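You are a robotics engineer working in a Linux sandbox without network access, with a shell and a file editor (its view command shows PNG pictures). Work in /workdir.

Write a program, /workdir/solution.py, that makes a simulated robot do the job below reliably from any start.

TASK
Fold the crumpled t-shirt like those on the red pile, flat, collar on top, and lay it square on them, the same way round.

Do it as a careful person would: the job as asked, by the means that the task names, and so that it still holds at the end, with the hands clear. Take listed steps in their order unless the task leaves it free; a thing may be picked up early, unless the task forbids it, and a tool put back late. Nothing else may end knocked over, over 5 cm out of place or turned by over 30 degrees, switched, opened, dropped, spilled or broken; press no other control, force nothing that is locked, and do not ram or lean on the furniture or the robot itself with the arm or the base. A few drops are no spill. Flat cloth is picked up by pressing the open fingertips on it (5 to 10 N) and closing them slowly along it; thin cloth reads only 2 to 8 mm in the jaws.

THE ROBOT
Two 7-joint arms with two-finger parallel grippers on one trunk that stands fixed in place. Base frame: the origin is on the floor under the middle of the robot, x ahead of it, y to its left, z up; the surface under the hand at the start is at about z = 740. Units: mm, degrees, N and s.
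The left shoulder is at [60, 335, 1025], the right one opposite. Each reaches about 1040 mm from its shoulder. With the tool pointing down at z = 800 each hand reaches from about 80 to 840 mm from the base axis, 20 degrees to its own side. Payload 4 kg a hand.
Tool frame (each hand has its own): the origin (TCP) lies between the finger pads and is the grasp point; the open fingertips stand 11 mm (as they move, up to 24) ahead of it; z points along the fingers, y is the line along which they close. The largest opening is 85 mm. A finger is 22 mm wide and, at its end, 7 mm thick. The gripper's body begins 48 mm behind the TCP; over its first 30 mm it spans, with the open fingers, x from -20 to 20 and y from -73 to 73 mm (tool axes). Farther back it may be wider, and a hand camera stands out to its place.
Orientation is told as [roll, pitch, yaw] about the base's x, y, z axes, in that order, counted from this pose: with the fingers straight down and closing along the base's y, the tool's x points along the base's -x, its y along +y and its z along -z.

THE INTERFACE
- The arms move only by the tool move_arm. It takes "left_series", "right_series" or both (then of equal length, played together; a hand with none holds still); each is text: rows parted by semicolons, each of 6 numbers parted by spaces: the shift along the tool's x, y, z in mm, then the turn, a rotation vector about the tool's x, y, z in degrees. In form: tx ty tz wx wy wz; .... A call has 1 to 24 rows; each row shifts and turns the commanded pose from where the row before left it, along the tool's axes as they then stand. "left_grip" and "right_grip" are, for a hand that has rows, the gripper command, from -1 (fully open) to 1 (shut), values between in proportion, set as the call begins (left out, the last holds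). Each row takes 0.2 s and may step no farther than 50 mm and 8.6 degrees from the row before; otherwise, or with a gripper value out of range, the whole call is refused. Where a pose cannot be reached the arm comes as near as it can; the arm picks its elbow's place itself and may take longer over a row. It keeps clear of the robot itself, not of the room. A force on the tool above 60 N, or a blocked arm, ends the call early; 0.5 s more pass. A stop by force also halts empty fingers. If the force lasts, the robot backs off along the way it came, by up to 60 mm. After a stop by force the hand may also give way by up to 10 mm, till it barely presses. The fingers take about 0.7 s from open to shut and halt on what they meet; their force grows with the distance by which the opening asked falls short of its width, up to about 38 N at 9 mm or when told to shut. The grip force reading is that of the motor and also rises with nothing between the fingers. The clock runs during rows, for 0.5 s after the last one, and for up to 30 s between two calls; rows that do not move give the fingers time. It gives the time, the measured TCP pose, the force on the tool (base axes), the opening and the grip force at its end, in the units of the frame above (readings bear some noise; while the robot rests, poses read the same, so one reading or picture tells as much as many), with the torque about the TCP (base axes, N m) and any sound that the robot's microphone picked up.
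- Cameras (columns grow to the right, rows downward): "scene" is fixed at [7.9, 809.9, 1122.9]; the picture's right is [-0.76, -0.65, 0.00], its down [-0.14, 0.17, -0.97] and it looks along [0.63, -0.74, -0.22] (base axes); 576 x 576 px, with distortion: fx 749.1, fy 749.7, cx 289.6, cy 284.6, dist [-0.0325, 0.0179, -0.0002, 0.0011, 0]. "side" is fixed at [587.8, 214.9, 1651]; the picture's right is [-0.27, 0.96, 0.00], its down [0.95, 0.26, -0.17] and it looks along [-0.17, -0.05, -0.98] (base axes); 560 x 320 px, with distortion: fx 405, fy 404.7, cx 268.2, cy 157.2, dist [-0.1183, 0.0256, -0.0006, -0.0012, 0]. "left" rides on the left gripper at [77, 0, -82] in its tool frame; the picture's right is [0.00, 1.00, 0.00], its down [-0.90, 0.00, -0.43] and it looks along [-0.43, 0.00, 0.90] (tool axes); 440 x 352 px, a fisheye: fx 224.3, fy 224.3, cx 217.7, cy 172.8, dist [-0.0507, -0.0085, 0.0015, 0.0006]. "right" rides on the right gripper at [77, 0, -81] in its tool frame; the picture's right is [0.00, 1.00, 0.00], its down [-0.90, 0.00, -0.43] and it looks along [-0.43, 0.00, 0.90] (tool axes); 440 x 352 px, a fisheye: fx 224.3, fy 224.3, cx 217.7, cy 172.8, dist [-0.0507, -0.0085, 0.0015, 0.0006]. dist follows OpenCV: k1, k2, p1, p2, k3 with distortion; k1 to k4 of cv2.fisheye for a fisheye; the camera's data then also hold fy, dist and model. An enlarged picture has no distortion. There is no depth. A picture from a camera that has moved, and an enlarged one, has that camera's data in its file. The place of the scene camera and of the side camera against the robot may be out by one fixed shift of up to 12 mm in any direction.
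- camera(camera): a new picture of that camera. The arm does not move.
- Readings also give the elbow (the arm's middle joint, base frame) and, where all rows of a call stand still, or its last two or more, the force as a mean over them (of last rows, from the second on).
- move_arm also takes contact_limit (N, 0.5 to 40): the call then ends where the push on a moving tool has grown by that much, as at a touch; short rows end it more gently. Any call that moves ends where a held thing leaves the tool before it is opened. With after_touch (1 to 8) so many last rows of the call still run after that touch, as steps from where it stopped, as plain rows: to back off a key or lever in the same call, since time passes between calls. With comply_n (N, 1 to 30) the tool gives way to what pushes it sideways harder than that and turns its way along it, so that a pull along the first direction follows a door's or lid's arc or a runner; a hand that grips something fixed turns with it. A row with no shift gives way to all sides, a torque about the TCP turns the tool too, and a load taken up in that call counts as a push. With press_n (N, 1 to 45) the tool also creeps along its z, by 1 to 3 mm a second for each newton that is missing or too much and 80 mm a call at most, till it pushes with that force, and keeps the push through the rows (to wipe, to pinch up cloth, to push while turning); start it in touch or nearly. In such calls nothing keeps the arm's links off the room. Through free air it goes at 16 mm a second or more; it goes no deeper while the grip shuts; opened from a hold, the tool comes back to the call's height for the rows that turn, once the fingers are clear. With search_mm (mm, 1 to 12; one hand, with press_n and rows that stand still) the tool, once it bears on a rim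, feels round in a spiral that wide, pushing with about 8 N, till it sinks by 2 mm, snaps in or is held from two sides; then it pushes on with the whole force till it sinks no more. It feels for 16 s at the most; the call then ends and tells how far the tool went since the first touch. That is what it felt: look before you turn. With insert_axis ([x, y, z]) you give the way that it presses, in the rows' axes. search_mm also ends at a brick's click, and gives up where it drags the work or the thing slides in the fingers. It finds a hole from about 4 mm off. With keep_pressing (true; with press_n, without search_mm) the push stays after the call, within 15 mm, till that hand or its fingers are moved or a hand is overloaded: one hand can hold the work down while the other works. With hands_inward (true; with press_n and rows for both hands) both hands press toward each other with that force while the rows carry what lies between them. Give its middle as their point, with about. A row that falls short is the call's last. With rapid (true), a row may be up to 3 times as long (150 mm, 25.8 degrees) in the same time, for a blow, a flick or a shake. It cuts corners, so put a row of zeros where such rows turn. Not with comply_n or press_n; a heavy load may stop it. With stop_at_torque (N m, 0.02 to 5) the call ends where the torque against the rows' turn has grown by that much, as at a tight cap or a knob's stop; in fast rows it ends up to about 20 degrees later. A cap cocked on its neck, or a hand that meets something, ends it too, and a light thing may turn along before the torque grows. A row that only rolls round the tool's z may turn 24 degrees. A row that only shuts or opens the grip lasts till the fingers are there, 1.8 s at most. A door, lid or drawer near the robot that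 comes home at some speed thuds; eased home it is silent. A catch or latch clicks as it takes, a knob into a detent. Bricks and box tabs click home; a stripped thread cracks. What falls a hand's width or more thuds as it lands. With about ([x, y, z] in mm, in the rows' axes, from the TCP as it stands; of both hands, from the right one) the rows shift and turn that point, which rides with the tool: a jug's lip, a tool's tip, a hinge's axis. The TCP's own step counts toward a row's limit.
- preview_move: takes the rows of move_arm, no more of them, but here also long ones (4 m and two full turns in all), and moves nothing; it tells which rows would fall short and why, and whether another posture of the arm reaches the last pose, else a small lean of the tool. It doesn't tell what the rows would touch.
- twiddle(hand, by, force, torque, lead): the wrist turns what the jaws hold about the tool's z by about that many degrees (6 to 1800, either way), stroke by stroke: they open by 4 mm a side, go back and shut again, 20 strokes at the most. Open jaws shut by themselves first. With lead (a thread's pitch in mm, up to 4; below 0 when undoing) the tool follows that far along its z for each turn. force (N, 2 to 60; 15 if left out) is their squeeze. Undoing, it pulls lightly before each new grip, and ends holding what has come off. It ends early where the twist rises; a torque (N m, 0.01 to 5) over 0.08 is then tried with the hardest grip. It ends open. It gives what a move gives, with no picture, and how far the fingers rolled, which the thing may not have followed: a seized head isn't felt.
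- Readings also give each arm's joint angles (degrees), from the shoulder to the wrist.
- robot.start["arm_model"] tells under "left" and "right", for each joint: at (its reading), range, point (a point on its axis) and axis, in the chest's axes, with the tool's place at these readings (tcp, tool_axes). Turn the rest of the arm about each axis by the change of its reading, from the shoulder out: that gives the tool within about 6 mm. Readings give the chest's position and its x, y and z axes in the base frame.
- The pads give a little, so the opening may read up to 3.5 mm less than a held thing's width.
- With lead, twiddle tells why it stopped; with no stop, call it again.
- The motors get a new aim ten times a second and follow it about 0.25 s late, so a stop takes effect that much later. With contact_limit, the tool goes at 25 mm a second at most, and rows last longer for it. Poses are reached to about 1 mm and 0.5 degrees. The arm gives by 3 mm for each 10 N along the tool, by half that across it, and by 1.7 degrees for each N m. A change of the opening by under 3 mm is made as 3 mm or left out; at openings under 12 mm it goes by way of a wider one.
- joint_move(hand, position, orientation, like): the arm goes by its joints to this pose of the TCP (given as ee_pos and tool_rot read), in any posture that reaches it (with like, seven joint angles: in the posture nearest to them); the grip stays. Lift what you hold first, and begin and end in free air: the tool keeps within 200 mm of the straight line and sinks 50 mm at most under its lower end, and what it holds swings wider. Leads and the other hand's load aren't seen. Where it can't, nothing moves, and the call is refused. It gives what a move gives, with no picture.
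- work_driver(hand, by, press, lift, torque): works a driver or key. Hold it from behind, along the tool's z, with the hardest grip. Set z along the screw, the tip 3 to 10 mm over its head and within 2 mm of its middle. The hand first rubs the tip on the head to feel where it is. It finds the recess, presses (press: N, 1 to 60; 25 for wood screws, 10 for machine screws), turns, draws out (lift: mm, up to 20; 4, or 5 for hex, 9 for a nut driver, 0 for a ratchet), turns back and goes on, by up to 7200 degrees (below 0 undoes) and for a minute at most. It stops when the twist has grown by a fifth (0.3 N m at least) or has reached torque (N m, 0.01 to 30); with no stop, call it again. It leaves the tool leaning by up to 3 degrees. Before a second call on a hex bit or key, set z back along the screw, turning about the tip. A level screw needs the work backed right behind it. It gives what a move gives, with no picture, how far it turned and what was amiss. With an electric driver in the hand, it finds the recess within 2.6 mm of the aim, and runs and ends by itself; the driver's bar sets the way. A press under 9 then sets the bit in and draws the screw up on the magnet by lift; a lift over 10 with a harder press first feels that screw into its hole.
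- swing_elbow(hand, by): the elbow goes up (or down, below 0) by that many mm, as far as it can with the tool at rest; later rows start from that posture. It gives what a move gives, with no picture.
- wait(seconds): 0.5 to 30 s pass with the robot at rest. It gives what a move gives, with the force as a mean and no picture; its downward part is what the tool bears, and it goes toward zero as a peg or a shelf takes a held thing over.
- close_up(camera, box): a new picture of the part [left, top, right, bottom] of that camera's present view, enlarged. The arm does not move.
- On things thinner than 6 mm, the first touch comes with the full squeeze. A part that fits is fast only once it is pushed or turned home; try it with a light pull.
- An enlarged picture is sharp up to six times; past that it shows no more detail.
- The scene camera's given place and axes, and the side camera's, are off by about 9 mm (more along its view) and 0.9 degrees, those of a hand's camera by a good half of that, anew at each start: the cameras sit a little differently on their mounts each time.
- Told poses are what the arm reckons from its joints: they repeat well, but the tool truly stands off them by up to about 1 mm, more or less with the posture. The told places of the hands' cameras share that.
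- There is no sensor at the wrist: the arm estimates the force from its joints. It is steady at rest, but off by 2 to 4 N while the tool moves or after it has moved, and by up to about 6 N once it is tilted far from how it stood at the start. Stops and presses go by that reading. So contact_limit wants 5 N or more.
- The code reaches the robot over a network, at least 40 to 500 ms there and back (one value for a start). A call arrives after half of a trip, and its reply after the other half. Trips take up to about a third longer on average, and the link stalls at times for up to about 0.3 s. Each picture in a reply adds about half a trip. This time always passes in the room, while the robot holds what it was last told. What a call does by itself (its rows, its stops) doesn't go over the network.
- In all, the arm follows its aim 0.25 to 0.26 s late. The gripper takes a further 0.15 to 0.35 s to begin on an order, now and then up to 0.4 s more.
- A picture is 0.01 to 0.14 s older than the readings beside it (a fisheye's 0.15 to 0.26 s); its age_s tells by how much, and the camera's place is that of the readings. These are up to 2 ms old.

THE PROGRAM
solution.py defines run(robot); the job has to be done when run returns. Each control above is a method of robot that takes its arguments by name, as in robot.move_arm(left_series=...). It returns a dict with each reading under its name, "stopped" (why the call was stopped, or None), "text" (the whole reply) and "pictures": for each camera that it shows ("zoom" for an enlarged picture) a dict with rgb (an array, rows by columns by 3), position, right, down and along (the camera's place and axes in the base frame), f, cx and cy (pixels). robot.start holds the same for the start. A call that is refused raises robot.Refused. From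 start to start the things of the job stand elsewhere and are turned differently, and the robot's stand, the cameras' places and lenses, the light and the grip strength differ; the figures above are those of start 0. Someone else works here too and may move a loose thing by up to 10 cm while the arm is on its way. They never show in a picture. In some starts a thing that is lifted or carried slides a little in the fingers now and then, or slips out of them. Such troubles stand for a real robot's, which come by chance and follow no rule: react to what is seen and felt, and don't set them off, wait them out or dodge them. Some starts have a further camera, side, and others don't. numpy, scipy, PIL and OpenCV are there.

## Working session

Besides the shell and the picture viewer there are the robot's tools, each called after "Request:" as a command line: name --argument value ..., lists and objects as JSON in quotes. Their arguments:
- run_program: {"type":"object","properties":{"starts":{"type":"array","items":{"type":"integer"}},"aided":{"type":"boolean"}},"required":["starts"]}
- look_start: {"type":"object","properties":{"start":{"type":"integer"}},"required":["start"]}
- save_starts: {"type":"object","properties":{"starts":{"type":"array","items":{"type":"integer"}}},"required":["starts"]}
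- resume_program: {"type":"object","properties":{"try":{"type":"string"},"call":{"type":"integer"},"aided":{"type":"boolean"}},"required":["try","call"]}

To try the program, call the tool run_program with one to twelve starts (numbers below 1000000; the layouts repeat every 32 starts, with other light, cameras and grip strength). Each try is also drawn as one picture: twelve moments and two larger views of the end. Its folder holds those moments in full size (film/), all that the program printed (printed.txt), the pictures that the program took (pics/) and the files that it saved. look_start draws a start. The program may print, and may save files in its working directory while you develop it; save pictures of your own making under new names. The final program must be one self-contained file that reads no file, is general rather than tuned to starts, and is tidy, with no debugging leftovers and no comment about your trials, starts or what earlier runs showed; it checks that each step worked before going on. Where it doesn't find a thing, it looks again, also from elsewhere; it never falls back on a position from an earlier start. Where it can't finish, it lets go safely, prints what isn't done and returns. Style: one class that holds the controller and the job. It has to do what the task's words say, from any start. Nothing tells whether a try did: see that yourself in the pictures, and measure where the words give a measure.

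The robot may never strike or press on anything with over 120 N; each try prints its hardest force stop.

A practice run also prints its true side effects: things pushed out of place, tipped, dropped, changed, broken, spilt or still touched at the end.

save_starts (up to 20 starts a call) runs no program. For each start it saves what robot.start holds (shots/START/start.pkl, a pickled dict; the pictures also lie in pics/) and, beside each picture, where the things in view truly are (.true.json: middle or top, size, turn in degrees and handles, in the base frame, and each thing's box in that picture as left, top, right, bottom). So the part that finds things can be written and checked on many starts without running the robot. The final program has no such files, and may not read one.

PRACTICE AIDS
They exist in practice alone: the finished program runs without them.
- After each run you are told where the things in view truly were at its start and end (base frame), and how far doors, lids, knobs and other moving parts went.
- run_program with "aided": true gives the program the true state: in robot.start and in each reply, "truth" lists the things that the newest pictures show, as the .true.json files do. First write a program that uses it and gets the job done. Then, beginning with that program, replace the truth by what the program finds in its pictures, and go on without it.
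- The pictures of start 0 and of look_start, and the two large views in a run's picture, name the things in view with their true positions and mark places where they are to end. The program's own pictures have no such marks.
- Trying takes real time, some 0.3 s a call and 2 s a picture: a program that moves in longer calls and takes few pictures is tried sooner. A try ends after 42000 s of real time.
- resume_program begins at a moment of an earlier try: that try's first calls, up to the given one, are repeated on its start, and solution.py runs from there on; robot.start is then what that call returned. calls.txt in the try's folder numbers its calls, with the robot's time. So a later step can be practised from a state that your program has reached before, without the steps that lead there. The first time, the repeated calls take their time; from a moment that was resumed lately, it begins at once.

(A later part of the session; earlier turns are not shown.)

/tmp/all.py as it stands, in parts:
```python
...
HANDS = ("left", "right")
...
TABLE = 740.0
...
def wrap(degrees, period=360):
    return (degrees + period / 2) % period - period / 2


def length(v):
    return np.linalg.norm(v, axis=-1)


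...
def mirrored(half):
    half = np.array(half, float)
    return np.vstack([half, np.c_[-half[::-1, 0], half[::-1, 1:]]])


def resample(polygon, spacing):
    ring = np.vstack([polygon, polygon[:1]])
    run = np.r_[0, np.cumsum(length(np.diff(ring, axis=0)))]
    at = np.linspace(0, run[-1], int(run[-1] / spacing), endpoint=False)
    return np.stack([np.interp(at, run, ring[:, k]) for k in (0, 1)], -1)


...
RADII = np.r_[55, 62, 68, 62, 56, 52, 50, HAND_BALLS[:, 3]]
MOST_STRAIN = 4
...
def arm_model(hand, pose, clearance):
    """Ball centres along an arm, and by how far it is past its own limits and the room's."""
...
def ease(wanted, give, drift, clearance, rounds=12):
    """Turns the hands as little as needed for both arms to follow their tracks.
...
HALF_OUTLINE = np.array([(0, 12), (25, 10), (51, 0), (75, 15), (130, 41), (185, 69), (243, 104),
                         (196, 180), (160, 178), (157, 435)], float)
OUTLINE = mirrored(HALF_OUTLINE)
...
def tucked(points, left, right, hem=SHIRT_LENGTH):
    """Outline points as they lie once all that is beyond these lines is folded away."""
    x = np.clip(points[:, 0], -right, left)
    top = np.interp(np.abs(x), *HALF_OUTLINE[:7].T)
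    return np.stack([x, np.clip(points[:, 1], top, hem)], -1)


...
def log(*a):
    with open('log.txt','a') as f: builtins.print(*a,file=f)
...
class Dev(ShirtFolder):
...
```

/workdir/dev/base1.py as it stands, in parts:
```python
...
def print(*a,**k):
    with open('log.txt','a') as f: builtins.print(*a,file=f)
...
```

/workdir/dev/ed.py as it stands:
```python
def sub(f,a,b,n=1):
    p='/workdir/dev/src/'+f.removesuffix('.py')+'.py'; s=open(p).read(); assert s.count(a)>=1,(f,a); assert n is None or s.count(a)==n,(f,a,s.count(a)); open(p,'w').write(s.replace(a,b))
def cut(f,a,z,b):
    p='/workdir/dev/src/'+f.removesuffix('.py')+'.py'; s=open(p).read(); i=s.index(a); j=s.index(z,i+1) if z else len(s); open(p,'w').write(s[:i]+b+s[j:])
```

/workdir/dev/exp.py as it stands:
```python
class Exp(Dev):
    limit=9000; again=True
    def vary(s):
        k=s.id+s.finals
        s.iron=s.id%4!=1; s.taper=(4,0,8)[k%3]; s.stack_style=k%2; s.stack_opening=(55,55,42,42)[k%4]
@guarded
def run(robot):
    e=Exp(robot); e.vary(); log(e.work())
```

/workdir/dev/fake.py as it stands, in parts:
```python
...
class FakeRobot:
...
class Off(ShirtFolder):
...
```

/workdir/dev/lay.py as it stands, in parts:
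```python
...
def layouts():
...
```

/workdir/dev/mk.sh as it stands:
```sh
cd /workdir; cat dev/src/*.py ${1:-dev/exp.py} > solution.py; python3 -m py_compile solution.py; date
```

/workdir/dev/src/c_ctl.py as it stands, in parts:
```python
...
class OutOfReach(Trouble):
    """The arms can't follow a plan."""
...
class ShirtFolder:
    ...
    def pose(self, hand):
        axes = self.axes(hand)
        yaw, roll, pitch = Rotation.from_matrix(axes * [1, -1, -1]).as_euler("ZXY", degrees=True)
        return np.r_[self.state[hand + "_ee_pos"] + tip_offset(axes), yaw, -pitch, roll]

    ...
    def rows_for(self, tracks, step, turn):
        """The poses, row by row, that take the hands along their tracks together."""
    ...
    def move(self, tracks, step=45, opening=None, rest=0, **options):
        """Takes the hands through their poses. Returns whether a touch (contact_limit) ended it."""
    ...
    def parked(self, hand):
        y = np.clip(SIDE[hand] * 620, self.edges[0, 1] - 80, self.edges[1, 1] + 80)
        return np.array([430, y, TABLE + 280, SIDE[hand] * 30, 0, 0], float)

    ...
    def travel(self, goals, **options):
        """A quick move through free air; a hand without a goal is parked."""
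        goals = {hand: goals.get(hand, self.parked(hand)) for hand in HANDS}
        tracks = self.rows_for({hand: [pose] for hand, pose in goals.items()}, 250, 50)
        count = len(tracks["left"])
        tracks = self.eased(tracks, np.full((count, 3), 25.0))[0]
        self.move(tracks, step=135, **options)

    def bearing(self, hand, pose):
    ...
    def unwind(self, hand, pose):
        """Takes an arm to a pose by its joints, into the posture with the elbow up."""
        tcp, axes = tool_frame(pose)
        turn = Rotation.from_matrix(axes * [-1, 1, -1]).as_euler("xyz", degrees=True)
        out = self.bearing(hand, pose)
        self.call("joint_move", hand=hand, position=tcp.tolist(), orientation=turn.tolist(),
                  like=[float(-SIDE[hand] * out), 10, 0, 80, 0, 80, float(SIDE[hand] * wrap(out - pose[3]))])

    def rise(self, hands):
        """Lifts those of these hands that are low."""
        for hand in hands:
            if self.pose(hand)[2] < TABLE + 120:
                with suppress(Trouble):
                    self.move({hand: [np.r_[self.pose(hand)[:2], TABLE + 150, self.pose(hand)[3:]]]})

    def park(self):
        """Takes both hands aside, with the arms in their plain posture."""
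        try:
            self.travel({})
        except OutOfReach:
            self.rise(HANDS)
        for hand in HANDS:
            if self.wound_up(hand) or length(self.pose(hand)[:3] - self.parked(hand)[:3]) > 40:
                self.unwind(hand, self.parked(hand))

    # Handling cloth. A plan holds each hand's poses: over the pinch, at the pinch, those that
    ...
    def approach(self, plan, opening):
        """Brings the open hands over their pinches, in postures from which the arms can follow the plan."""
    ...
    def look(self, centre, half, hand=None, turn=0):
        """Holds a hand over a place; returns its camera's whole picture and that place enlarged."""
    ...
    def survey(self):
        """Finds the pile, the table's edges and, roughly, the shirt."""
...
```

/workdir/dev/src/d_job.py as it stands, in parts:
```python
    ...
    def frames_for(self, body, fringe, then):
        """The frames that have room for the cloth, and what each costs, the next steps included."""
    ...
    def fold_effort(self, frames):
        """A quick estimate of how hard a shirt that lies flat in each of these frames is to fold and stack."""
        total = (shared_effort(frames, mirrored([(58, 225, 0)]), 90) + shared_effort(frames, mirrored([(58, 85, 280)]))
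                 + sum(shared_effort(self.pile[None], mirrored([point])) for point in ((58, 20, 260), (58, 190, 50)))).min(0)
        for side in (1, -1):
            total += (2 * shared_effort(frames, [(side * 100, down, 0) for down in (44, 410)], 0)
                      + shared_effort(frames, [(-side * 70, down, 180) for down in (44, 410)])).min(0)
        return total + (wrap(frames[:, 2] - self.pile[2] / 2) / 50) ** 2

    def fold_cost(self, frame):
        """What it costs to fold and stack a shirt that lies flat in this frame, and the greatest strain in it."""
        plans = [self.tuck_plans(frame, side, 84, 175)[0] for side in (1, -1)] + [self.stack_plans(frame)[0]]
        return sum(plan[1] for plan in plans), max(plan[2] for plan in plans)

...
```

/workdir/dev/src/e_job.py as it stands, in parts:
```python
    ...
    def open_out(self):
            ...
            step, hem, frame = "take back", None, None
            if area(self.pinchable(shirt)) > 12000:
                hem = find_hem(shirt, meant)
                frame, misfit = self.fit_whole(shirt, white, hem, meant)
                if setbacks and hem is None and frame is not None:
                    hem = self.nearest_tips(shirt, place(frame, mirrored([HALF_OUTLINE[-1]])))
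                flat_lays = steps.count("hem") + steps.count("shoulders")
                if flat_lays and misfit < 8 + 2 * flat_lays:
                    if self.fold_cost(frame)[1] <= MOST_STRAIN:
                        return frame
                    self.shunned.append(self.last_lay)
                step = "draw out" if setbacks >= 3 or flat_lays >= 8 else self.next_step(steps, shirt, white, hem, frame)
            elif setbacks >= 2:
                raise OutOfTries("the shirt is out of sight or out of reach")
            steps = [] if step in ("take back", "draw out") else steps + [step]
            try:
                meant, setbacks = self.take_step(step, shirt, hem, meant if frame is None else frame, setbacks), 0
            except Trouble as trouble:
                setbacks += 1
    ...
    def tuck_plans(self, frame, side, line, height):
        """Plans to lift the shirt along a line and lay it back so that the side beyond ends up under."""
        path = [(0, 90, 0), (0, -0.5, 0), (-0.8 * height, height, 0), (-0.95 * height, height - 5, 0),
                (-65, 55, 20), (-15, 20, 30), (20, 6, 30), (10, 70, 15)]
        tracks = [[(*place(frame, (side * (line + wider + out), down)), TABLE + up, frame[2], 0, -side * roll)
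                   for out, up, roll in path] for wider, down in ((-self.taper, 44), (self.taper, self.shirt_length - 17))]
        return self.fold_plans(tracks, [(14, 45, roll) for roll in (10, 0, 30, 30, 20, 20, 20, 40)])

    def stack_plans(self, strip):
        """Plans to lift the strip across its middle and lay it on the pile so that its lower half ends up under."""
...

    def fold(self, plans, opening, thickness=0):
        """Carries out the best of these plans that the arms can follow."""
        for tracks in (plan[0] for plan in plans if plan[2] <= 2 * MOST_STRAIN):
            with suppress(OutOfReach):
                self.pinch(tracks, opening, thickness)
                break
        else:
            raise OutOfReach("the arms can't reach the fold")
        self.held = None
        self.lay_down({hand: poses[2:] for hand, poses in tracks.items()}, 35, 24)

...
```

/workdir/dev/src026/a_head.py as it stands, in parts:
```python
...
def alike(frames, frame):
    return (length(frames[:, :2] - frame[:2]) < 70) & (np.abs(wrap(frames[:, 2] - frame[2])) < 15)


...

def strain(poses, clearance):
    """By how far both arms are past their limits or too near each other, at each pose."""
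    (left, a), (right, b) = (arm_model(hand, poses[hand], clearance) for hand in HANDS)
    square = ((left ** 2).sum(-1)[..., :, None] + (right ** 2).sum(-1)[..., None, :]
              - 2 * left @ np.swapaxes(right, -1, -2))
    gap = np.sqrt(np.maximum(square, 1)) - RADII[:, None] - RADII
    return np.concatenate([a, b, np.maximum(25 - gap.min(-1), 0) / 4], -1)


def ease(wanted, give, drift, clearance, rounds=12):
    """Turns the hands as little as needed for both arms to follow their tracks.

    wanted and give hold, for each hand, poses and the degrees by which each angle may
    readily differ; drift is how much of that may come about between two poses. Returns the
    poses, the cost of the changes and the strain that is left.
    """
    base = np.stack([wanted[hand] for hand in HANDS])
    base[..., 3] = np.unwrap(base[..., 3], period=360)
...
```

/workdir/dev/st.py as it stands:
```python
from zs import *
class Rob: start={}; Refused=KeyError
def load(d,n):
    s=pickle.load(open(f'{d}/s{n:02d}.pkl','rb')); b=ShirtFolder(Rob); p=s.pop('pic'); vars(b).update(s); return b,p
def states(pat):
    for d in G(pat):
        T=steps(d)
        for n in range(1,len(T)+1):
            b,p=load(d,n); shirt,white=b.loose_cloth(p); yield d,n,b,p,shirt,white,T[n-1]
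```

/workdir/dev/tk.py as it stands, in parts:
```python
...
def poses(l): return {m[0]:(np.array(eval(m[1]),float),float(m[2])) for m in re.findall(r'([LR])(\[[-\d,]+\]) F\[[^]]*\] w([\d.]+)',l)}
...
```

Request:
run_program --starts '[1,2,3,4,5,6,7,8,9,10,11,15]'

```text
start 1: the program ran to its end; ended at 113 s after 48 calls; force stops 1, the hardest at 96 N; side effects: none; picture: runs/027_start1/film.png
truly, at the start (base frame, mm): red kids t-shirt middle [451.0, -53.0, 766.0], its own corners (two of the hem, then the upper outer ends) [[467.0, -63.0, 741.0], [445.0, 0.0, 741.0], [430.0, 40.0, 745.0], [502.0, -138.0, 741.0]], the middle of its top edge [472.0, 60.0, 741.0], 24% lying open; folded kids t-shirt middle [396.0, -361.0, 771.0], turned -109.0 degrees; folded kids t-shirt middle [406.0, -359.0, 750.0], turned -112.0 degrees
truly, at the end (base frame, mm): red kids t-shirt middle [451.0, -53.0, 766.0], its own corners (two of the hem, then the upper outer ends) [[467.0, -63.0, 741.0], [445.0, 0.0, 741.0], [430.0, 40.0, 745.0], [502.0, -138.0, 741.0]], the middle of its top edge [472.0, 60.0, 741.0], 24% lying open; folded kids t-shirt middle [396.0, -361.0, 771.0], turned -109.0 degrees; folded kids t-shirt middle [406.0, -359.0, 750.0], turned -112.0 degrees

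start 2: the program ran to its end; ended at 97 s after 45 calls; force stops 0; side effects: none; picture: runs/027_start2/film.png
truly, at the start (base frame, mm): red kids t-shirt middle [605.0, 61.0, 766.0], its own corners (two of the hem, then the upper outer ends) [[621.0, 49.0, 741.0], [604.0, 114.0, 741.0], [593.0, 155.0, 745.0], [648.0, -28.0, 741.0]], the middle of its top edge [637.0, 171.0, 741.0], 24% lying open; folded kids t-shirt middle [640.0, -241.0, 771.0], turned -60.0 degrees; folded kids t-shirt middle [646.0, -236.0, 750.0], turned -63.0 degrees
truly, at the end (base frame, mm): red kids t-shirt middle [605.0, 61.0, 766.0], its own corners (two of the hem, then the upper outer ends) [[621.0, 49.0, 741.0], [604.0, 114.0, 741.0], [593.0, 155.0, 745.0], [648.0, -28.0, 741.0]], the middle of its top edge [637.0, 171.0, 741.0], 24% lying open

start 3: the program ran to its end; ended at 122 s after 56 calls; force stops 0; side effects: none; picture: runs/027_start3/film.png
truly, at the start (base frame, mm): red kids t-shirt middle [489.0, 324.0, 766.0], its own corners (two of the hem, then the upper outer ends) [[508.0, 320.0, 741.0], [466.0, 372.0, 741.0], [439.0, 405.0, 745.0], [565.0, 261.0, 741.0]], the middle of its top edge [473.0, 438.0, 741.0], 24% lying open; folded kids t-shirt middle [428.0, -31.0, 771.0], turned -85.0 degrees; folded kids t-shirt middle [440.0, -24.0, 750.0], turned -88.0 degrees
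truly, at the end (base frame, mm): red kids t-shirt middle [489.0, 324.0, 766.0], its own corners (two of the hem, then the upper outer ends) [[508.0, 320.0, 741.0], [466.0, 372.0, 741.0], [439.0, 405.0, 745.0], [565.0, 261.0, 741.0]], the middle of its top edge [473.0, 438.0, 741.0], 24% lying open

start 4: the program ran to its end; ended at 140 s after 56 calls; force stops 0; side effects: none; picture: runs/027_start4/film.png
truly, at the start (base frame, mm): red kids t-shirt middle [492.0, 9.0, 766.0], its own corners (two of the hem, then the upper outer ends) [[507.0, -4.0, 741.0], [494.0, 62.0, 741.0], [486.0, 103.0, 745.0], [530.0, -83.0, 741.0]], the middle of its top edge [531.0, 117.0, 741.0], 24% lying open; folded kids t-shirt middle [530.0, -348.0, 771.0], turned -123.0 degrees; folded kids t-shirt middle [538.0, -346.0, 750.0], turned -125.0 degrees
truly, at the end (base frame, mm): red kids t-shirt middle [492.0, 9.0, 766.0], its own corners (two of the hem, then the upper outer ends) [[507.0, -4.0, 741.0], [494.0, 62.0, 741.0], [486.0, 103.0, 745.0], [530.0, -83.0, 741.0]], the middle of its top edge [531.0, 117.0, 741.0], 24% lying open; folded kids t-shirt middle [530.0, -348.0, 771.0], turned -123.0 degrees; folded kids t-shirt middle [538.0, -346.0, 750.0], turned -125.0 degrees

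start 5: the program ran to its end; ended at 101 s after 45 calls; force stops 0; side effects: none; picture: runs/027_start5/film.png
truly, at the start (base frame, mm): red kids t-shirt middle [516.0, 113.0, 766.0], its own corners (two of the hem, then the upper outer ends) [[534.0, 110.0, 741.0], [491.0, 161.0, 741.0], [464.0, 193.0, 745.0], [593.0, 52.0, 741.0]], the middle of its top edge [496.0, 227.0, 741.0], 24% lying open; folded kids t-shirt middle [599.0, -186.0, 771.0], turned -93.0 degrees; folded kids t-shirt middle [609.0, -186.0, 750.0], turned -96.0 degrees
truly, at the end (base frame, mm): red kids t-shirt middle [516.0, 113.0, 766.0], its own corners (two of the hem, then the upper outer ends) [[534.0, 110.0, 741.0], [491.0, 161.0, 741.0], [464.0, 193.0, 745.0], [593.0, 52.0, 741.0]], the middle of its top edge [496.0, 227.0, 741.0], 24% lying open

start 6: the program ran to its end; ended at 94 s after 45 calls; force stops 0; side effects: none; picture: runs/027_start6/film.png
truly, at the start (base frame, mm): red kids t-shirt middle [619.0, 192.0, 766.0], its own corners (two of the hem, then the upper outer ends) [[635.0, 182.0, 741.0], [613.0, 245.0, 741.0], [598.0, 285.0, 745.0], [670.0, 107.0, 741.0]], the middle of its top edge [641.0, 305.0, 741.0], 24% lying open; folded kids t-shirt middle [650.0, -76.0, 771.0], turned -122.0 degrees; folded kids t-shirt middle [658.0, -73.0, 750.0], turned -124.0 degrees
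truly, at the end (base frame, mm): red kids t-shirt middle [619.0, 192.0, 766.0], its own corners (two of the hem, then the upper outer ends) [[635.0, 182.0, 741.0], [613.0, 245.0, 741.0], [598.0, 285.0, 745.0], [670.0, 107.0, 741.0]], the middle of its top edge [641.0, 305.0, 741.0], 24% lying open

start 7: the program ran to its end; ended at 123 s after 49 calls; force stops 0; side effects: none; picture: runs/027_start7/film.png
truly, at the start (base frame, mm): red kids t-shirt middle [610.0, 398.0, 766.0], its own corners (two of the hem, then the upper outer ends) [[627.0, 390.0, 741.0], [598.0, 451.0, 741.0], [580.0, 489.0, 745.0], [669.0, 319.0, 741.0]], the middle of its top edge [620.0, 513.0, 741.0], 24% lying open; folded kids t-shirt middle [617.0, 122.0, 771.0], turned -111.0 degrees; folded kids t-shirt middle [627.0, 125.0, 750.0], turned -114.0 degrees
truly, at the end (base frame, mm): red kids t-shirt middle [610.0, 398.0, 766.0], its own corners (two of the hem, then the upper outer ends) [[627.0, 390.0, 741.0], [598.0, 451.0, 741.0], [580.0, 489.0, 745.0], [669.0, 319.0, 741.0]], the middle of its top edge [620.0, 513.0, 741.0], 24% lying open

start 8: the program ran to its end; ended at 114 s after 46 calls; force stops 0; side effects: none; picture: runs/027_start8/film.png
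truly, at the start (base frame, mm): red kids t-shirt middle [578.0, 24.0, 766.0], its own corners (two of the hem, then the upper outer ends) [[596.0, 18.0, 741.0], [559.0, 74.0, 741.0], [536.0, 109.0, 745.0], [648.0, -47.0, 741.0]], the middle of its top edge [572.0, 138.0, 741.0], 24% lying open; folded kids t-shirt middle [520.0, -338.0, 771.0], turned -112.0 degrees; folded kids t-shirt middle [529.0, -334.0, 750.0], turned -115.0 degrees
truly, at the end (base frame, mm): red kids t-shirt middle [578.0, 24.0, 766.0], its own corners (two of the hem, then the upper outer ends) [[596.0, 18.0, 741.0], [559.0, 74.0, 741.0], [536.0, 109.0, 745.0], [648.0, -47.0, 741.0]], the middle of its top edge [572.0, 138.0, 741.0], 24% lying open; folded kids t-shirt middle [520.0, -338.0, 771.0], turned -112.0 degrees; folded kids t-shirt middle [529.0, -334.0, 750.0], turned -115.0 degrees

start 9: the program ran to its end; ended at 119 s after 45 calls; force stops 0; side effects: none; picture: runs/027_start9/film.png
truly, at the start (base frame, mm): red kids t-shirt middle [473.0, 390.0, 766.0], its own corners (two of the hem, then the upper outer ends) [[492.0, 390.0, 741.0], [441.0, 433.0, 741.0], [409.0, 460.0, 745.0], [560.0, 342.0, 741.0]], the middle of its top edge [435.0, 499.0, 741.0], 24% lying open; folded kids t-shirt middle [400.0, 86.0, 771.0], turned -117.0 degrees; folded kids t-shirt middle [409.0, 90.0, 750.0], turned -120.0 degrees
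truly, at the end (base frame, mm): red kids t-shirt middle [473.0, 390.0, 766.0], its own corners (two of the hem, then the upper outer ends) [[492.0, 390.0, 741.0], [441.0, 433.0, 741.0], [409.0, 460.0, 745.0], [560.0, 342.0, 741.0]], the middle of its top edge [435.0, 499.0, 741.0], 24% lying open

start 10: the program ran to its end; ended at 112 s after 45 calls; force stops 0; side effects: none; picture: runs/027_start10/film.png
truly, at the start (base frame, mm): red kids t-shirt middle [586.0, 334.0, 766.0], its own corners (two of the hem, then the upper outer ends) [[605.0, 330.0, 741.0], [563.0, 382.0, 741.0], [537.0, 415.0, 745.0], [661.0, 270.0, 741.0]], the middle of its top edge [571.0, 448.0, 741.0], 24% lying open; folded kids t-shirt middle [487.0, 22.0, 771.0], turned -95.0 degrees; folded kids t-shirt middle [497.0, 20.0, 750.0], turned -98.0 degrees
truly, at the end (base frame, mm): red kids t-shirt middle [586.0, 334.0, 766.0], its own corners (two of the hem, then the upper outer ends) [[605.0, 330.0, 741.0], [563.0, 382.0, 741.0], [537.0, 415.0, 745.0], [661.0, 270.0, 741.0]], the middle of its top edge [571.0, 448.0, 741.0], 24% lying open

start 11: the program ran to its end; ended at 105 s after 46 calls; force stops 0; side effects: none; picture: runs/027_start11/film.png
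truly, at the start (base frame, mm): red kids t-shirt middle [455.0, -17.0, 766.0], its own corners (two of the hem, then the upper outer ends) [[472.0, -24.0, 741.0], [440.0, 34.0, 741.0], [419.0, 71.0, 745.0], [519.0, -93.0, 741.0]], the middle of its top edge [458.0, 98.0, 741.0], 24% lying open; folded kids t-shirt middle [544.0, -444.0, 771.0], turned -68.0 degrees; folded kids t-shirt middle [552.0, -436.0, 750.0], turned -70.0 degrees
truly, at the end (base frame, mm): red kids t-shirt middle [455.0, -17.0, 766.0], its own corners (two of the hem, then the upper outer ends) [[472.0, -24.0, 741.0], [440.0, 34.0, 741.0], [419.0, 71.0, 745.0], [519.0, -93.0, 741.0]], the middle of its top edge [458.0, 98.0, 741.0], 24% lying open; folded kids t-shirt middle [544.0, -444.0, 771.0], turned -68.0 degrees; folded kids t-shirt middle [552.0, -436.0, 750.0], turned -70.0 degrees

start 15: the program ran to its end; ended at 115 s after 45 calls; force stops 0; side effects: none; picture: runs/027_start15/film.png
truly, at the start (base frame, mm): red kids t-shirt middle [491.0, 344.0, 766.0], its own corners (two of the hem, then the upper outer ends) [[507.0, 333.0, 741.0], [488.0, 397.0, 741.0], [475.0, 438.0, 745.0], [537.0, 256.0, 741.0]], the middle of its top edge [519.0, 455.0, 741.0], 24% lying open; folded kids t-shirt middle [471.0, 64.0, 771.0], turned -72.0 degrees; folded kids t-shirt middle [480.0, 74.0, 750.0], turned -75.0 degrees
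truly, at the end (base frame, mm): red kids t-shirt middle [491.0, 344.0, 766.0], its own corners (two of the hem, then the upper outer ends) [[507.0, 333.0, 741.0], [488.0, 397.0, 741.0], [475.0, 438.0, 745.0], [537.0, 256.0, 741.0]], the middle of its top edge [519.0, 455.0, 741.0], 24% lying open
```

```bash
cd /workdir; grep -E "DRY|preview|Error|\* pile" runs/027_*/log.txt | sed 's/runs.027_//; s/.log.txt//' | cut -c1-250; echo; grep -vE "plan \[" runs/027_start1/log.txt | tail -22 | cut -c1-330
```

```text
start1:  * pile [ 500.7 -398.6  -20.1] [177.6 219.2] 771.7850837280523 [[176.0, -796.0], [956.0, 694.0]]
start1:  * DRY [680. -40. -10.] 1 ['6/0.4 ok pitch [-2, 0] roll [-31, 28] [-35, -7]']
start1:  * DRY [660. 110.  10.] 1 ['6/0.5 ok pitch [-2, 0] roll [-31, 25] [-35, -7]']
start1:      preview left hand would fall short: row 10 (row 10: the arm would meet the other arm; short by 73.0 mm and 17.0 degrees; no clear posture reaches the last pose from here; it does with the tool turned by [-14.0, 5.0, -2.0] degrees about t
start1:  * DRY [640. -85. -40.] 1 ['37/0.8 FAIL pitch [5, 0] roll [-36, 57] [14, 8]', '185/2.2 FAIL pitch [-13, 2] roll [-46, -54] [-3, -6]', '204/3.0 FAIL pitch [36, -12] roll [19, -44] [-37, 5]']
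start10:  * pile [594.9  13.8  -5.2] [174.4 214.8] 787.107784022061 [[282.0, -506.0], [1084.0, 1008.0]]
start10:  * DRY [526. 169. -80.] 26 ['15/0.5 ok pitch [-6, 21] roll [-15, 22] [-27, -24]']
start10:  * DRY [426. 604. 100.] 30 []
start10:      preview right hand would fall short: row 11 (row 11: the arm would meet the robot's body; short by 9.0 mm and 1.0 degrees; another posture of the arm reaches the last pose)
start10:  * DRY [ 746. -311.  -10.] 43 ['2/0.0 FAIL pitch [-3, 1] roll [-31, 25] [-29, 35]', '6/0.1 ok pitch [-15, 6] roll [-28, -23] [-22, -30]']
start11:  * pile [ 644.9 -403.1   21.6] [176.2 216.8] 775.43998003796 [[234.0, -840.0], [1026.0, 644.0]]
start11:  * DRY [718.  95.  10.] 4 ['12/0.2 ok pitch [23, -3] roll [55, 31] [43, 38]']
start11:  * DRY [718. -70. -10.] 5 ['44/2.8 ok pitch [25, -2] roll [41, 25] [37, 31]']
start11:  * DRY [698. 170.  40.] 5 ['27/1.1 ok pitch [33, 19] roll [23, -29] [40, -32]']
start15:  * pile [575.5  99.   18.3] [176.8 217.4] 776.6104427496313 [[174.0, -390.0], [976.0, 1090.0]]
start15:  * DRY [318. 615. 110.] 19 ['6/0.1 ok pitch [-10, 4] roll [-47, 19] [-45, 19]']
start15:  * DRY [478. 210. -70.] 25 ['20/0.7 ok pitch [-14, 19] roll [-6, 8] [-19, -30]']
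start15:  * DRY [ 638. -210.    0.] 44 ['4/0.6 ok pitch [-1, -1] roll [-25, 25] [-35, 35]']
start2:  * pile [ 735.4 -185.    30. ] [178.5 219.3] 775.4226421241297 [[324.0, -736.0], [1090.0, 726.0]]
start2:  * DRY [808. 215.  20.] 4 ['9/0.4 ok pitch [7, -14] roll [49, 40] [46, 43]']
start2:  * DRY [648. 395.  70.] 6 ['30/1.1 ok pitch [9, -13] roll [44, 50] [36, 37]']
start2:  * DRY [528. 485.  90.] 10 ['50/0.9 ok pitch [19, -4] roll [31, 45] [66, 57]']
start3:  * pile [536.9 -20.7   4.6] [177.4 218.3] 785.0440899660202 [[178.0, -506.0], [972.0, 998.0]]
start3:      preview left hand would fall short: row 9, 10, 11, 12, 13 (row 9: the arm would meet the other arm; short by 83.0 mm and 13.0 degrees; no clear posture reaches the last pose from here; it does with the tool turned by [18.0, 24.0, 3.0] de
start3:  * DRY [402. 559.  90.] 7 ['28/1.2 FAIL pitch [12, -4] roll [68, 16] [49, 7]', '187/3.9 ok pitch [1, -14] roll [50, 1] [3, 12]']
start3:  * DRY [502. 124. -70.] 14 ['14/0.6 ok pitch [-20, 9] roll [-21, -28] [-19, -17]']
start3:      preview right hand would fall short: row 10, 12 (row 10: the arm would meet the robot's body; short by 31.0 mm and 1.0 degrees; another posture of the arm reaches the last pose)
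start3:  * DRY [562. 544.  90.] 16 ['24/1.0 FAIL pitch [24, 2] roll [64, 25] [46, 10]', '110/2.7 ok pitch [29, 2] roll [17, -10] [9, 23]']
start4:  * pile [ 623.1 -407.   326.7] [175.9 217.9] 774.0121569113779 [[182.0, -792.0], [976.0, 702.0]]
start4:      preview left hand would fall short: row 7 (row 7: the arm would meet the other arm; short by 58.0 mm and 11.0 degrees; another posture of the arm reaches the last pose)
start4:      preview left hand would fall short: row 8 (row 8: the arm would meet the other arm; short by 62.0 mm and 12.0 degrees; no clear posture reaches the last pose from here; it does with the tool turned by [-13.0, -4.0, -7.0] degrees about th
start4:  * DRY [466. 335.  80.] 6 ['20/0.4 FAIL pitch [0, -11] roll [-6, 67] [-26, 25]', '72/3.5 FAIL pitch [19, -13] roll [23, 69] [20, 31]', '143/2.9 ok pitch [46, 5] roll [42, -9] [-3, -31]']
start4:  * DRY [446. 485.  80.] 6 ['50/2.3 ok pitch [6, -24] roll [41, 51] [31, 8]']
start4:  * DRY [606. 275.  70.] 7 ['15/0.5 ok pitch [23, -13] roll [39, 48] [36, 11]']
start5:  * pile [ 706.5 -191.5  356.2] [176.3 217.2] 779.9226022147635 [[228.0, -746.0], [1018.0, 746.0]]
start5:  * DRY [492. 440.  80.] 6 ['39/3.1 ok pitch [11, -15] roll [20, 11] [32, 30]']
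start5:  * DRY [652. 395.  50.] 9 ['7/0.6 ok pitch [-1, 0] roll [-26, 31] [-34, 33]']
start5:  * DRY [652. 410.  80.] 9 ['31/0.5 ok pitch [31, 6] roll [22, 42] [35, 35]']
start6:  * pile [ 744.5 -134.5  327.9] [176.5 218.9] 769.643462203368 [[336.0, -558.0], [1090.0, 938.0]]
start6:  * DRY [540. 537.  90.] 14 ['93/1.4 ok pitch [30, 5] roll [42, 66] [36, 65]']
start6:  * DRY [580. 117. -80.] 27 ['9/0.5 ok pitch [-9, 15] roll [-28, -18] [-37, -32]']
start6:  * DRY [800. 327.  20.] 33 ['12/0.6 ok pitch [-17, 8] roll [-30, -32] [-35, -36]']
start7:  * pile [723.2  82.3 338.4] [180.2 223.2] 773.9373639967265 [[284.0, -344.0], [1090.0, 1090.0]]
start7:  * DRY [ 748. -224.  -20.] 38 ['6/0.0 ok pitch [-16, 5] roll [-11, -15] [-33, -33]']
start7:      preview left hand would fall short: row 4, 7, 8, 9, 10, 11, 12, 13, 14 (row 4: the arm would meet the robot's body; short by 7.0 mm and 2.0 degrees; another posture of the arm reaches the last pose)
start7:  * DRY [308. -59. 160.] 59 ['371/7.6 FAIL pitch [-15, 22] roll [-74, 5] [-33, -34]']
start7:  * DRY [ 888. -164.    0.] 80 ['5/0.1 ok pitch [-14, 8] roll [-30, -23] [-36, -35]']
start8:  * pile [ 624.2 -379.5  -22.7] [178.6 220.4] 774.6693268640619 [[284.0, -790.0], [1066.0, 692.0]]
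start8:  * DRY [768.  80.  10.] 3 ['3/0.1 ok pitch [-2, 1] roll [-40, 28] [-32, 15]']
start8:  * DRY [768. 230.  20.] 4 ['3/0.1 ok pitch [-2, 0] roll [-40, 28] [-32, 15]']
start8:  * DRY [708. 245.  50.] 4 ['40/1.2 ok pitch [1, -1] roll [-38, 59] [-35, 15]']
start9:  * pile [495.2  37.3 332. ] [172.7 213.5] 788.7712215597012 [[180.0, -396.0], [966.0, 1090.0]]
start9:  * DRY [ 664. -216.    0.] 36 ['7/0.1 ok pitch [-15, 7] roll [-25, -28] [-13, -34]']
start9:  * DRY [664.  54.  90.] 37 ['86/1.1 ok pitch [46, 7] roll [21, 38] [34, -58]']
start9:  * DRY [ 724. -366.  -60.] 50 ['19/0.5 ok pitch [12, -20] roll [-29, 48] [-7, 26]']

[   39] #27 t=40.9 look>look>travel 6r  L[430,620,1020,30,0,0] F[0.0,-1.6,-2.0] w85.2 q[119,-24,149,79,12,80,0] R[352,-357,1180,-4,18,0] F[-0.7,1.1,0.2] w85.2 q[52,-23,31,94,19,89,-23]
  * pile [ 500.7 -398.6  -20.1] [177.6 219.2] 771.7850837280523 [[176.0, -796.0], [956.0, 694.0]]
[   49] #30 t=47.0 approach>park>travel 4r  L[430,620,1019,30,0,0] F[1.8,-0.9,-1.4] w85.2 q[119,-24,149,79,12,80,0] R[428,-621,1020,-30,0,0] F[-0.5,1.4,0.3] w85.2 q[0,33,66,80,-30,87,35]
[   53] #31 t=54.4 approach>park>unwind 0r  L[430,620,1020,30,0,0] F[0.1,-2.0,0.7] w85.2 q[-34,22,7,79,-2,79,10]
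[   57] #32 t=61.0 approach>unwind 0r  L[471,56,880,80,-2,0] F[-0.2,-0.2,-1.1] w85.2 q[40,32,12,90,-9,57,-106]
[   63] #33 t=69.7 approach>unwind 0r  R[451,-58,880,-100,0,0] F[0.1,0.0,-0.2] w85.2 q[49,32,22,93,-14,58,-123]
[   64] #34 t=70.9 approach>travel 1r  L[471,56,830,80,-2,0] F[0.4,-0.8,-2.1] w70.5 q[39,36,11,94,-10,51,-104] R[451,-59,830,-100,0,0] F[-1.1,0.7,0.2] w70.5 q[48,36,21,97,-16,50,-121]
  * DRY [680. -40. -10.] 1 ['6/0.4 ok pitch [-2, 0] roll [-31, 28] [-35, -7]']
[   71] #36 t=76.7 approach>park>travel 6r  L[428,619,1020,30,0,0] F[1.8,-1.1,-3.0] w70.5 q[-28,22,15,79,-6,79,13] R[430,-619,1020,-30,0,0] F[-0.6,0.6,-0.5] w70.5 q[-63,28,-41,78,18,81,-7]
[   76] #37 t=84.6 approach>unwind 0r  L[431,129,880,100,-2,0] F[1.2,-1.1,-1.4] w70.5 q[44,25,23,105,-14,52,-114]
[   80] #38 t=91.6 approach>unwind 0r  R[451,14,880,-80,0,0] F[0.2,0.2,0.2] w70.5 q[47,36,9,83,-6,61,-116]
[   81] #39 t=92.4 approach>travel 1r  L[431,129,830,100,-2,0] F[1.5,-1.5,1.7] w70.5 q[43,30,22,109,-17,44,-112] R[451,14,830,-80,0,0] F[0.1,0.8,0.4] w70.5 q[46,40,9,87,-7,54,-116]
  * DRY [660. 110.  10.] 1 ['6/0.5 ok pitch [-2, 0] roll [-31, 25] [-35, -7]']
[   86] #41 t=97.2 approach>park>travel 6r  L[429,619,1020,30,0,0] F[0.9,-0.7,-1.1] w70.5 q[-61,26,-36,78,16,80,-5] R[430,-619,1019,-30,0,0] F[-1.8,0.9,1.3] w70.5 q[-28,23,15,79,-6,79,13]
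[   89] #42 t=101.7 approach>unwind 0r  R[507,102,880,54,4,8] F[-0.5,1.3,0.6] w70.5 q[39,47,-1,62,-9,69,17]
[   92] #43 t=106.3 approach>unwind 0r  L[432,14,880,-131,-3,15] F[0.7,-0.1,-1.1] w70.5 q[14,29,-40,108,37,40,56]
[   93] #44 t=107.8 approach>travel 1r  L[433,13,830,-132,-4,15] F[1.5,0.4,-0.9] w70.5 q[20,33,-33,111,44,33,49] R[508,104,830,54,4,8] F[-0.1,1.2,-0.4] w70.5 q[39,50,-1,65,-8,63,17]
      preview left hand would fall short: row 10 (row 10: the arm would meet the other arm; short by 73.0 mm and 17.0 degrees; no clear posture reaches the last pose from here; it does with the tool turned by [-14.0, 5.0, -2.0] degrees about the base axes)
[   95] #46 t=109.1 approach>park>travel 8r stopped in row 3 (right hand): the force on the tool passed its limit at 96 N (the reading L[429,-2,872,-115,2,21] F[-1.2,-4.5,1.5] w70.5 q[23,26,-30,113,41,29,34] R[519,36,880,39,5,4] F[0.1,-2.5,5.0] w70.5 q[38,40,4,74,-8,60,8]
[   96] #47 t=110.3 approach>park>travel 9r stopped in row 4 (left hand): the arm was blocked; the commanded pose is now the measured  L[448,92,912,-86,4,20] F[0.1,-4.4,1.3] w70.5 q[18,18,-26,114,33,37,21] R[502,-103,906,22,3,0] F[1.5,-3.7,1.6] w70.5 q[34,30,11,90,-6,59,0]
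  * DRY [640. -85. -40.] 1 ['37/0.8 FAIL pitch [5, 0] roll [-36, 57] [14, 8]', '185/2.2 FAIL pitch [-13, 2] roll [-46, -54] [-3, -6]', '204/3.0 FAIL pitch [36, -12] roll [19, -44] [-37, 5]']
[   97] #48 t=112.9 park>travel 6r  L[428,625,1013,30,0,-1] F[1.3,-2.0,-1.3] w70.5 q[-33,23,10,79,-4,79,13] R[436,-616,1014,-29,-1,0] F[-1.8,0.4,-0.8] w70.5 q[-15,25,35,79,-14,81,21]
```

View /workdir/runs/027_start1/film.png

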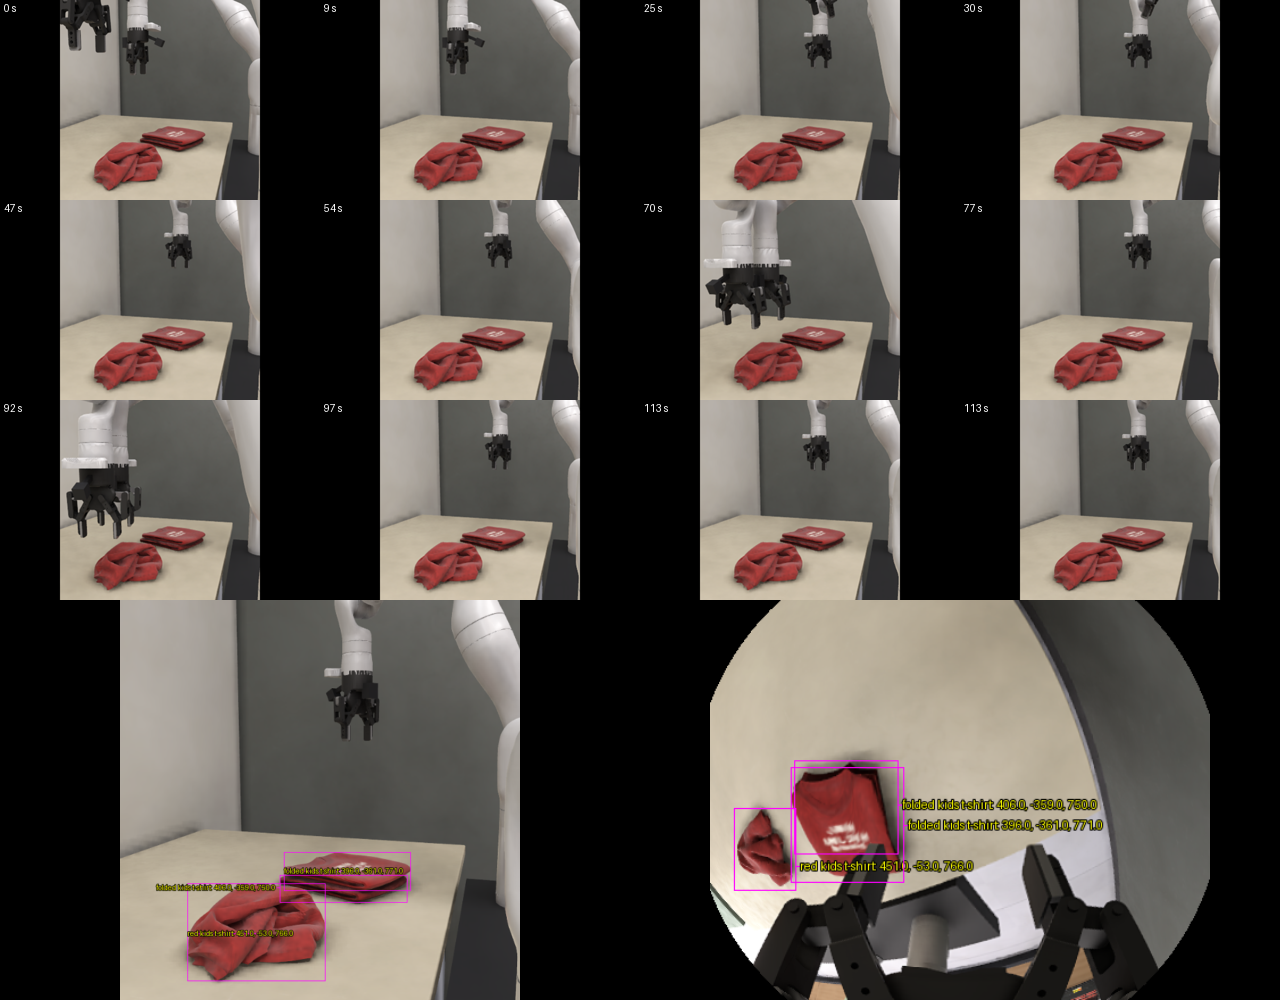

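```bash
cd /workdir; cat > dev/t2.py <<'E'
from ed import *
cut('a_head','def strain(','def ease(','''def gaps(left, right):
    """The distance of each ball of the left arm from the right arm."""
    square = ((left ** 2).sum(-1)[..., :, None] + (right ** 2).sum(-1)[..., None, :]
              - 2 * left @ np.swapaxes(right, -1, -2))
    return (np.sqrt(np.maximum(square, 1)) - RADII[:, None] - RADII).min(-1)


def strain(poses, clearance):
    """By how far both arms are past their limits or too near each other, at each pose."""
    (left, a), (right, b) = (arm_model(hand, poses[hand], clearance) for hand in HANDS)
    return np.concatenate([a, b, np.maximum(25 - gaps(left, right), 0) / 4], -1)


''')
sub('c_ctl','''        self.move(tracks, step=135, **options)
''','''        rows = self.rows_for(tracks, 20, 7.5)
        gap = gaps(*(arm_model(hand, rows[hand], self.clearance)[0] for hand in HANDS)).min(-1)
        if gap.min() < min(45, gap[0] - 4, gap[-1] - 4):
            raise OutOfReach("the arms would pass too near each other")
        self.move(tracks, step=135 if gap.min() > 60 or min(gap[0], gap[-1]) == gap.min() else 45, **options)
''')
sub('c_ctl','''            if self.pose(hand)[2] < TABLE + 120:
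                with suppress(Trouble):
                    self.move({hand: [np.r_[self.pose(hand)[:2], TABLE + 150, self.pose(hand)[3:]]]})
''','''            if self.pose(hand)[2] < TABLE + 140:
                with suppress(Trouble):
                    self.move({hand: [np.r_[self.pose(hand)[:2], TABLE + 170, self.pose(hand)[3:]]]})
''')
sub('d_job','(wrap(frames[:, 2] - self.pile[2] / 2) / 50) ** 2','(wrap(frames[:, 2]) / 70) ** 2 + (wrap(frames[:, 2] - self.pile[2]) / 45) ** 2')
sub('e_job','''                    if self.fold_cost(frame)[1] <= MOST_STRAIN:
                        return frame
''','''                    if self.can_fold(frame):
                        return frame
''')
sub('e_job','''    def fold(self, plans''','''    def can_fold(self, frame):
        """Whether the arms can fold a shirt that lies flat in this frame, and bring it onto the pile."""
        if self.fold_cost(frame)[1] <= MOST_STRAIN:
            with suppress(OutOfReach):
                self.approach(self.stack_plans(frame)[0][0], 70)
                return True
        return False

    def fold(self, plans''')
E
cd dev; python3 t2.py; cd ..; cat > dev/t.py <<'E'
from fake import *
Ls=pickle.load(open('dev/layouts.pkl','rb'))
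def one(k):
    b=Off(FakeRobot()); vars(b).update(Ls[k]); b.res=[]
    body,sleeves=resample(tucked(OUTLINE,160,160),60),mirrored(HALF_OUTLINE[5:8])
    frames,cost=b.frames_for(body,sleeves,b.fold_effort); out=[]
    for _ in range(3):
        i=cost.argmin(); f=frames[i]; c=cost[i]; cost=np.where((length(frames[:,:2]-f[:2])<150)&(np.abs(wrap(frames[:,2]-f[2]))<25),np.inf,cost)
        p=b.stack_plans(f)[0]; t=sum(b.tuck_plans(f,s,84,175)[0][1] for s in(1,-1)); out.append(f'{f.astype(int).tolist()} c{c:.0f} t{t:.0f} s{p[1]:.0f}/{p[2]:.1f}')
    return f"{k} pile {b.pile.astype(int).tolist()} "+' | '.join(out)
from multiprocessing import Pool
for r in Pool(2).imap(one,sorted(Ls)): print(r)
E
OMP_NUM_THREADS=1 OPENBLAS_NUM_THREADS=1 python3 dev/t.py
```

```text
0 pile [707, -25, -6] [468, 567, 100] c20 t12 s183/2.3 | [528, 132, -80] c24 t42 s12/0.4 | [768, 372, 20] c32 t19 s6/0.1
1 pile [500, -398, -19] [666, -40, -10] c1 t2 s5/0.0 | [666, 110, 10] c2 t2 s5/0.1 | [646, -85, -40] c2 t5 s33/1.1
2 pile [735, -185, 29] [808, 215, 20] c4 t16 s7/0.3 | [688, 365, 60] c6 t4 s18/0.6 | [568, 455, 80] c8 t7 s48/0.9
3 pile [535, -20, 4] [402, 559, 90] c10 t5 s18/0.9 | [502, 124, -70] c16 t21 s15/0.7 | [562, 544, 90] c18 t20 s17/0.7
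4 pile [623, -407, 326] [646, -70, -40] c2 t5 s9/0.8 | [666, 20, 0] c3 t2 s2/0.0 | [666, 170, 20] c4 t6 s3/0.1
5 pile [706, -191, 356] [712, 215, 20] c2 t9 s1/0.0 | [692, 365, 40] c4 t2 s2/0.0 | [552, 425, 70] c6 t1 s14/0.7
6 pile [744, -134, 328] [558, 537, 90] c20 t15 s247/4.1 | [578, 117, -80] c23 t26 s9/0.2 | [798, 327, 20] c26 t18 s13/0.2
7 pile [722, 82, 338] [748, -224, -20] c26 t4 s5/0.1 | [888, -164, 0] c68 t33 s5/0.1 | [308, -59, 160] c79 t7 s475/9.0
8 pile [623, -378, 337] [766, 80, 10] c3 t10 s3/0.1 | [766, 230, 20] c4 t18 s3/0.2 | [766, -55, -20] c5 t32 s4/0.1
9 pile [495, 37, 332] [664, -216, 0] c25 t9 s7/0.1 | [664, 54, 90] c43 t438 s88/1.7 | [724, -366, -60] c44 t7 s20/0.4
10 pile [594, 13, 354] [526, 169, -80] c28 t19 s13/0.4 | [426, 604, 100] c34 t11 s274/5.2 | [766, -326, -10] c44 t43 s3/0.1
11 pile [644, -402, 21] [718, 95, 10] c4 t8 s13/0.3 | [718, -70, -10] c5 t8 s12/0.4 | [698, 170, 40] c5 t5 s61/1.2
12 pile [582, -323, 0] [714, 95, 10] c1 t7 s10/0.6 | [714, 245, 30] c2 t5 s9/0.6 | [714, -10, -20] c2 t10 s13/0.6
13 pile [518, -314, 361] [668, 65, 10] c0 t2 s15/0.5 | [668, 215, 20] c1 t4 s20/1.2 | [668, -10, -20] c1 t5 s24/1.0
14 pile [513, 111, 361] [660, -189, 0] c6 t7 s5/0.5 | [700, -414, -70] c14 t7 s51/0.8 | [760, -309, -20] c20 t9 s5/0.5
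15 pile [575, 99, 18] [318, 615, 110] c22 t20 s6/0.3 | [478, 210, -70] c27 t19 s18/0.6 | [638, -210, 0] c45 t8 s4/0.6
16 pile [707, -434, 9] [768, 80, 10] c6 t10 s12/0.2 | [768, -85, -10] c6 t11 s13/0.2 | [768, 230, 20] c6 t16 s14/0.6
17 pile [749, -222, 28] [770, 185, 20] c3 t17 s11/0.4 | [710, 260, 50] c4 t5 s7/0.3 | [610, 380, 70] c6 t2 s12/0.3
18 pile [523, -44, 15] [448, 526, 90] c9 t4 s15/0.5 | [688, 406, 30] c12 t4 s28/1.1 | [528, 106, -70] c17 t20 s33/1.0
19 pile [609, -267, 24] [664, 95, 20] c1 t4 s61/2.1 | [664, 245, 30] c2 t5 s55/1.7 | [664, 50, -10] c2 t3 s10/0.4
20 pile [825, -309, 331] [678, 365, 80] c17 t16 s92/3.3 | [898, 125, 10] c18 t35 s7/0.7 | [638, -85, -90] c22 t10 s13/0.3
21 pile [641, 90, 335] [772, -267, -20] c11 t17 s6/0.0 | [452, 33, 90] c44 t6 s52/1.2 | [892, -177, 0] c44 t48 s6/0.1
22 pile [567, -418, 329] [766, -70, -10] c3 t6 s8/0.4 | [766, 80, 10] c4 t10 s5/0.5 | [666, -175, -60] c4 t10 s8/0.2
23 pile [605, -358, 19] [818, 215, 20] c5 t22 s23/1.7 | [818, 65, 10] c5 t19 s10/0.3 | [818, -85, -10] c6 t15 s11/0.3
24 pile [860, -230, 359] [860, 170, 20] c9 t25 s6/0.3 | [700, 380, 70] c11 t7 s37/0.8 | [620, -100, -80] c15 t9 s10/0.3
25 pile [543, 10, 35] [426, 569, 90] c8 t4 s9/0.7 | [646, 404, 30] c12 t4 s6/0.3 | [506, 134, -70] c19 t23 s112/6.9
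26 pile [587, 128, 328] [728, -153, 0] c13 t6 s10/0.8 | [888, -138, 0] c32 t29 s7/0.2 | [728, -258, -30] c39 t3 s5/0.0
27 pile [627, -25, 20] [480, 530, 90] c12 t4 s238/4.2 | [760, 335, 20] c15 t9 s19/0.9 | [520, 95, -80] c21 t18 s34/0.9
28 pile [725, -199, 10] [816, 214, 20] c3 t16 s6/0.5 | [656, 394, 70] c7 t4 s16/0.2 | [536, 484, 90] c12 t10 s119/5.1
29 pile [803, -363, -16] [864, 170, 20] c10 t44 s8/0.6 | [644, -160, -80] c13 t12 s9/0.3 | [684, 290, 70] c13 t6 s32/1.2
30 pile [728, -310, 6] [758, 80, 10] c3 t15 s8/0.5 | [758, 230, 20] c3 t25 s10/0.6 | [698, 245, 50] c4 t5 s35/1.2
31 pile [631, -288, 6] [670, 95, 10] c1 t3 s9/0.2 | [670, 245, 30] c2 t4 s12/0.7 | [670, 5, -20] c2 t5 s16/0.7
```

```bash
cd /workdir; cat > dev/t2.py <<'E'
from ed import *
sub('c_ctl','''min(45, gap[0] - 4, gap[-1] - 4):''','''min(60, gap[0] - 6, gap[-1] - 6):''')
sub('c_ctl','''step=135 if gap.min() > 60 or min(gap[0], gap[-1]) == gap.min() else 45, **options)''','''step=135, **options)''')
sub('c_ctl','''            self.rise(HANDS)
        for hand in HANDS:
            if self.wound_up''','''            self.rise(HANDS)
            with suppress(Trouble):
                self.unwind("right", self.parked("right"))
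        for hand in HANDS:
            if self.wound_up''')
sub('a_head','< 70) & (np.abs(wrap(frames[:, 2] - frame[2])) < 15)','< 100) & (np.abs(wrap(frames[:, 2] - frame[2])) < 21)')
sub('d_job','''        return total + (wrap(frames[:, 2]) / 70) ** 2 + (wrap(frames[:, 2] - self.pile[2]) / 45) ** 2''','''        turn = wrap(frames[:, 2] - self.pile[2])
        return total + (wrap(frames[:, 2]) / 70) ** 2 + (turn / 45) ** 2 + (turn / 55) ** 4''')
E
cd dev; python3 t2.py; cd ..; cat > dev/dry.py <<'E'
@guarded
def run(robot):
    s=Dev(robot); s.survey(); log('  * pile',s.pile,s.pile_size,s.pile_top,s.edges.tolist())
    body,sleeves=resample(tucked(OUTLINE,160,160),60),mirrored(HALF_OUTLINE[5:8])
    frames,cost=s.frames_for(body,sleeves,s.fold_effort)
    fs=[]
    for _ in range(3):
        k=cost.argmin(); f=frames[k]; fs.append((f,cost[k])); cost=np.where((length(frames[:,:2]-f[:2])<150)&(np.abs(wrap(frames[:,2]-f[2]))<25),np.inf,cost)
    if s.id%32==1: fs.append((np.array([640.,-85,-40]),0))
    for f,c in fs:
        out=[]
        for p in s.stack_plans(f)[:3]:
            if p[2]>8: break
            try: s.approach(p[0],70); r='ok'
            except Trouble as e: r='FAIL '+str(e)[:30]
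            out.append(f"{p[1]:.0f}/{p[2]:.1f} {r}")
            if r=='ok':
                s.move({h:v[3:7] for h,v in p[0].items()},step=45); s.look(s.pile_middle,230); break
        log('  * DRY',f,round(c),out)
    s.park()
E
sh dev/mk.sh dev/dry.py
```

```text
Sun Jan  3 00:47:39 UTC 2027
```

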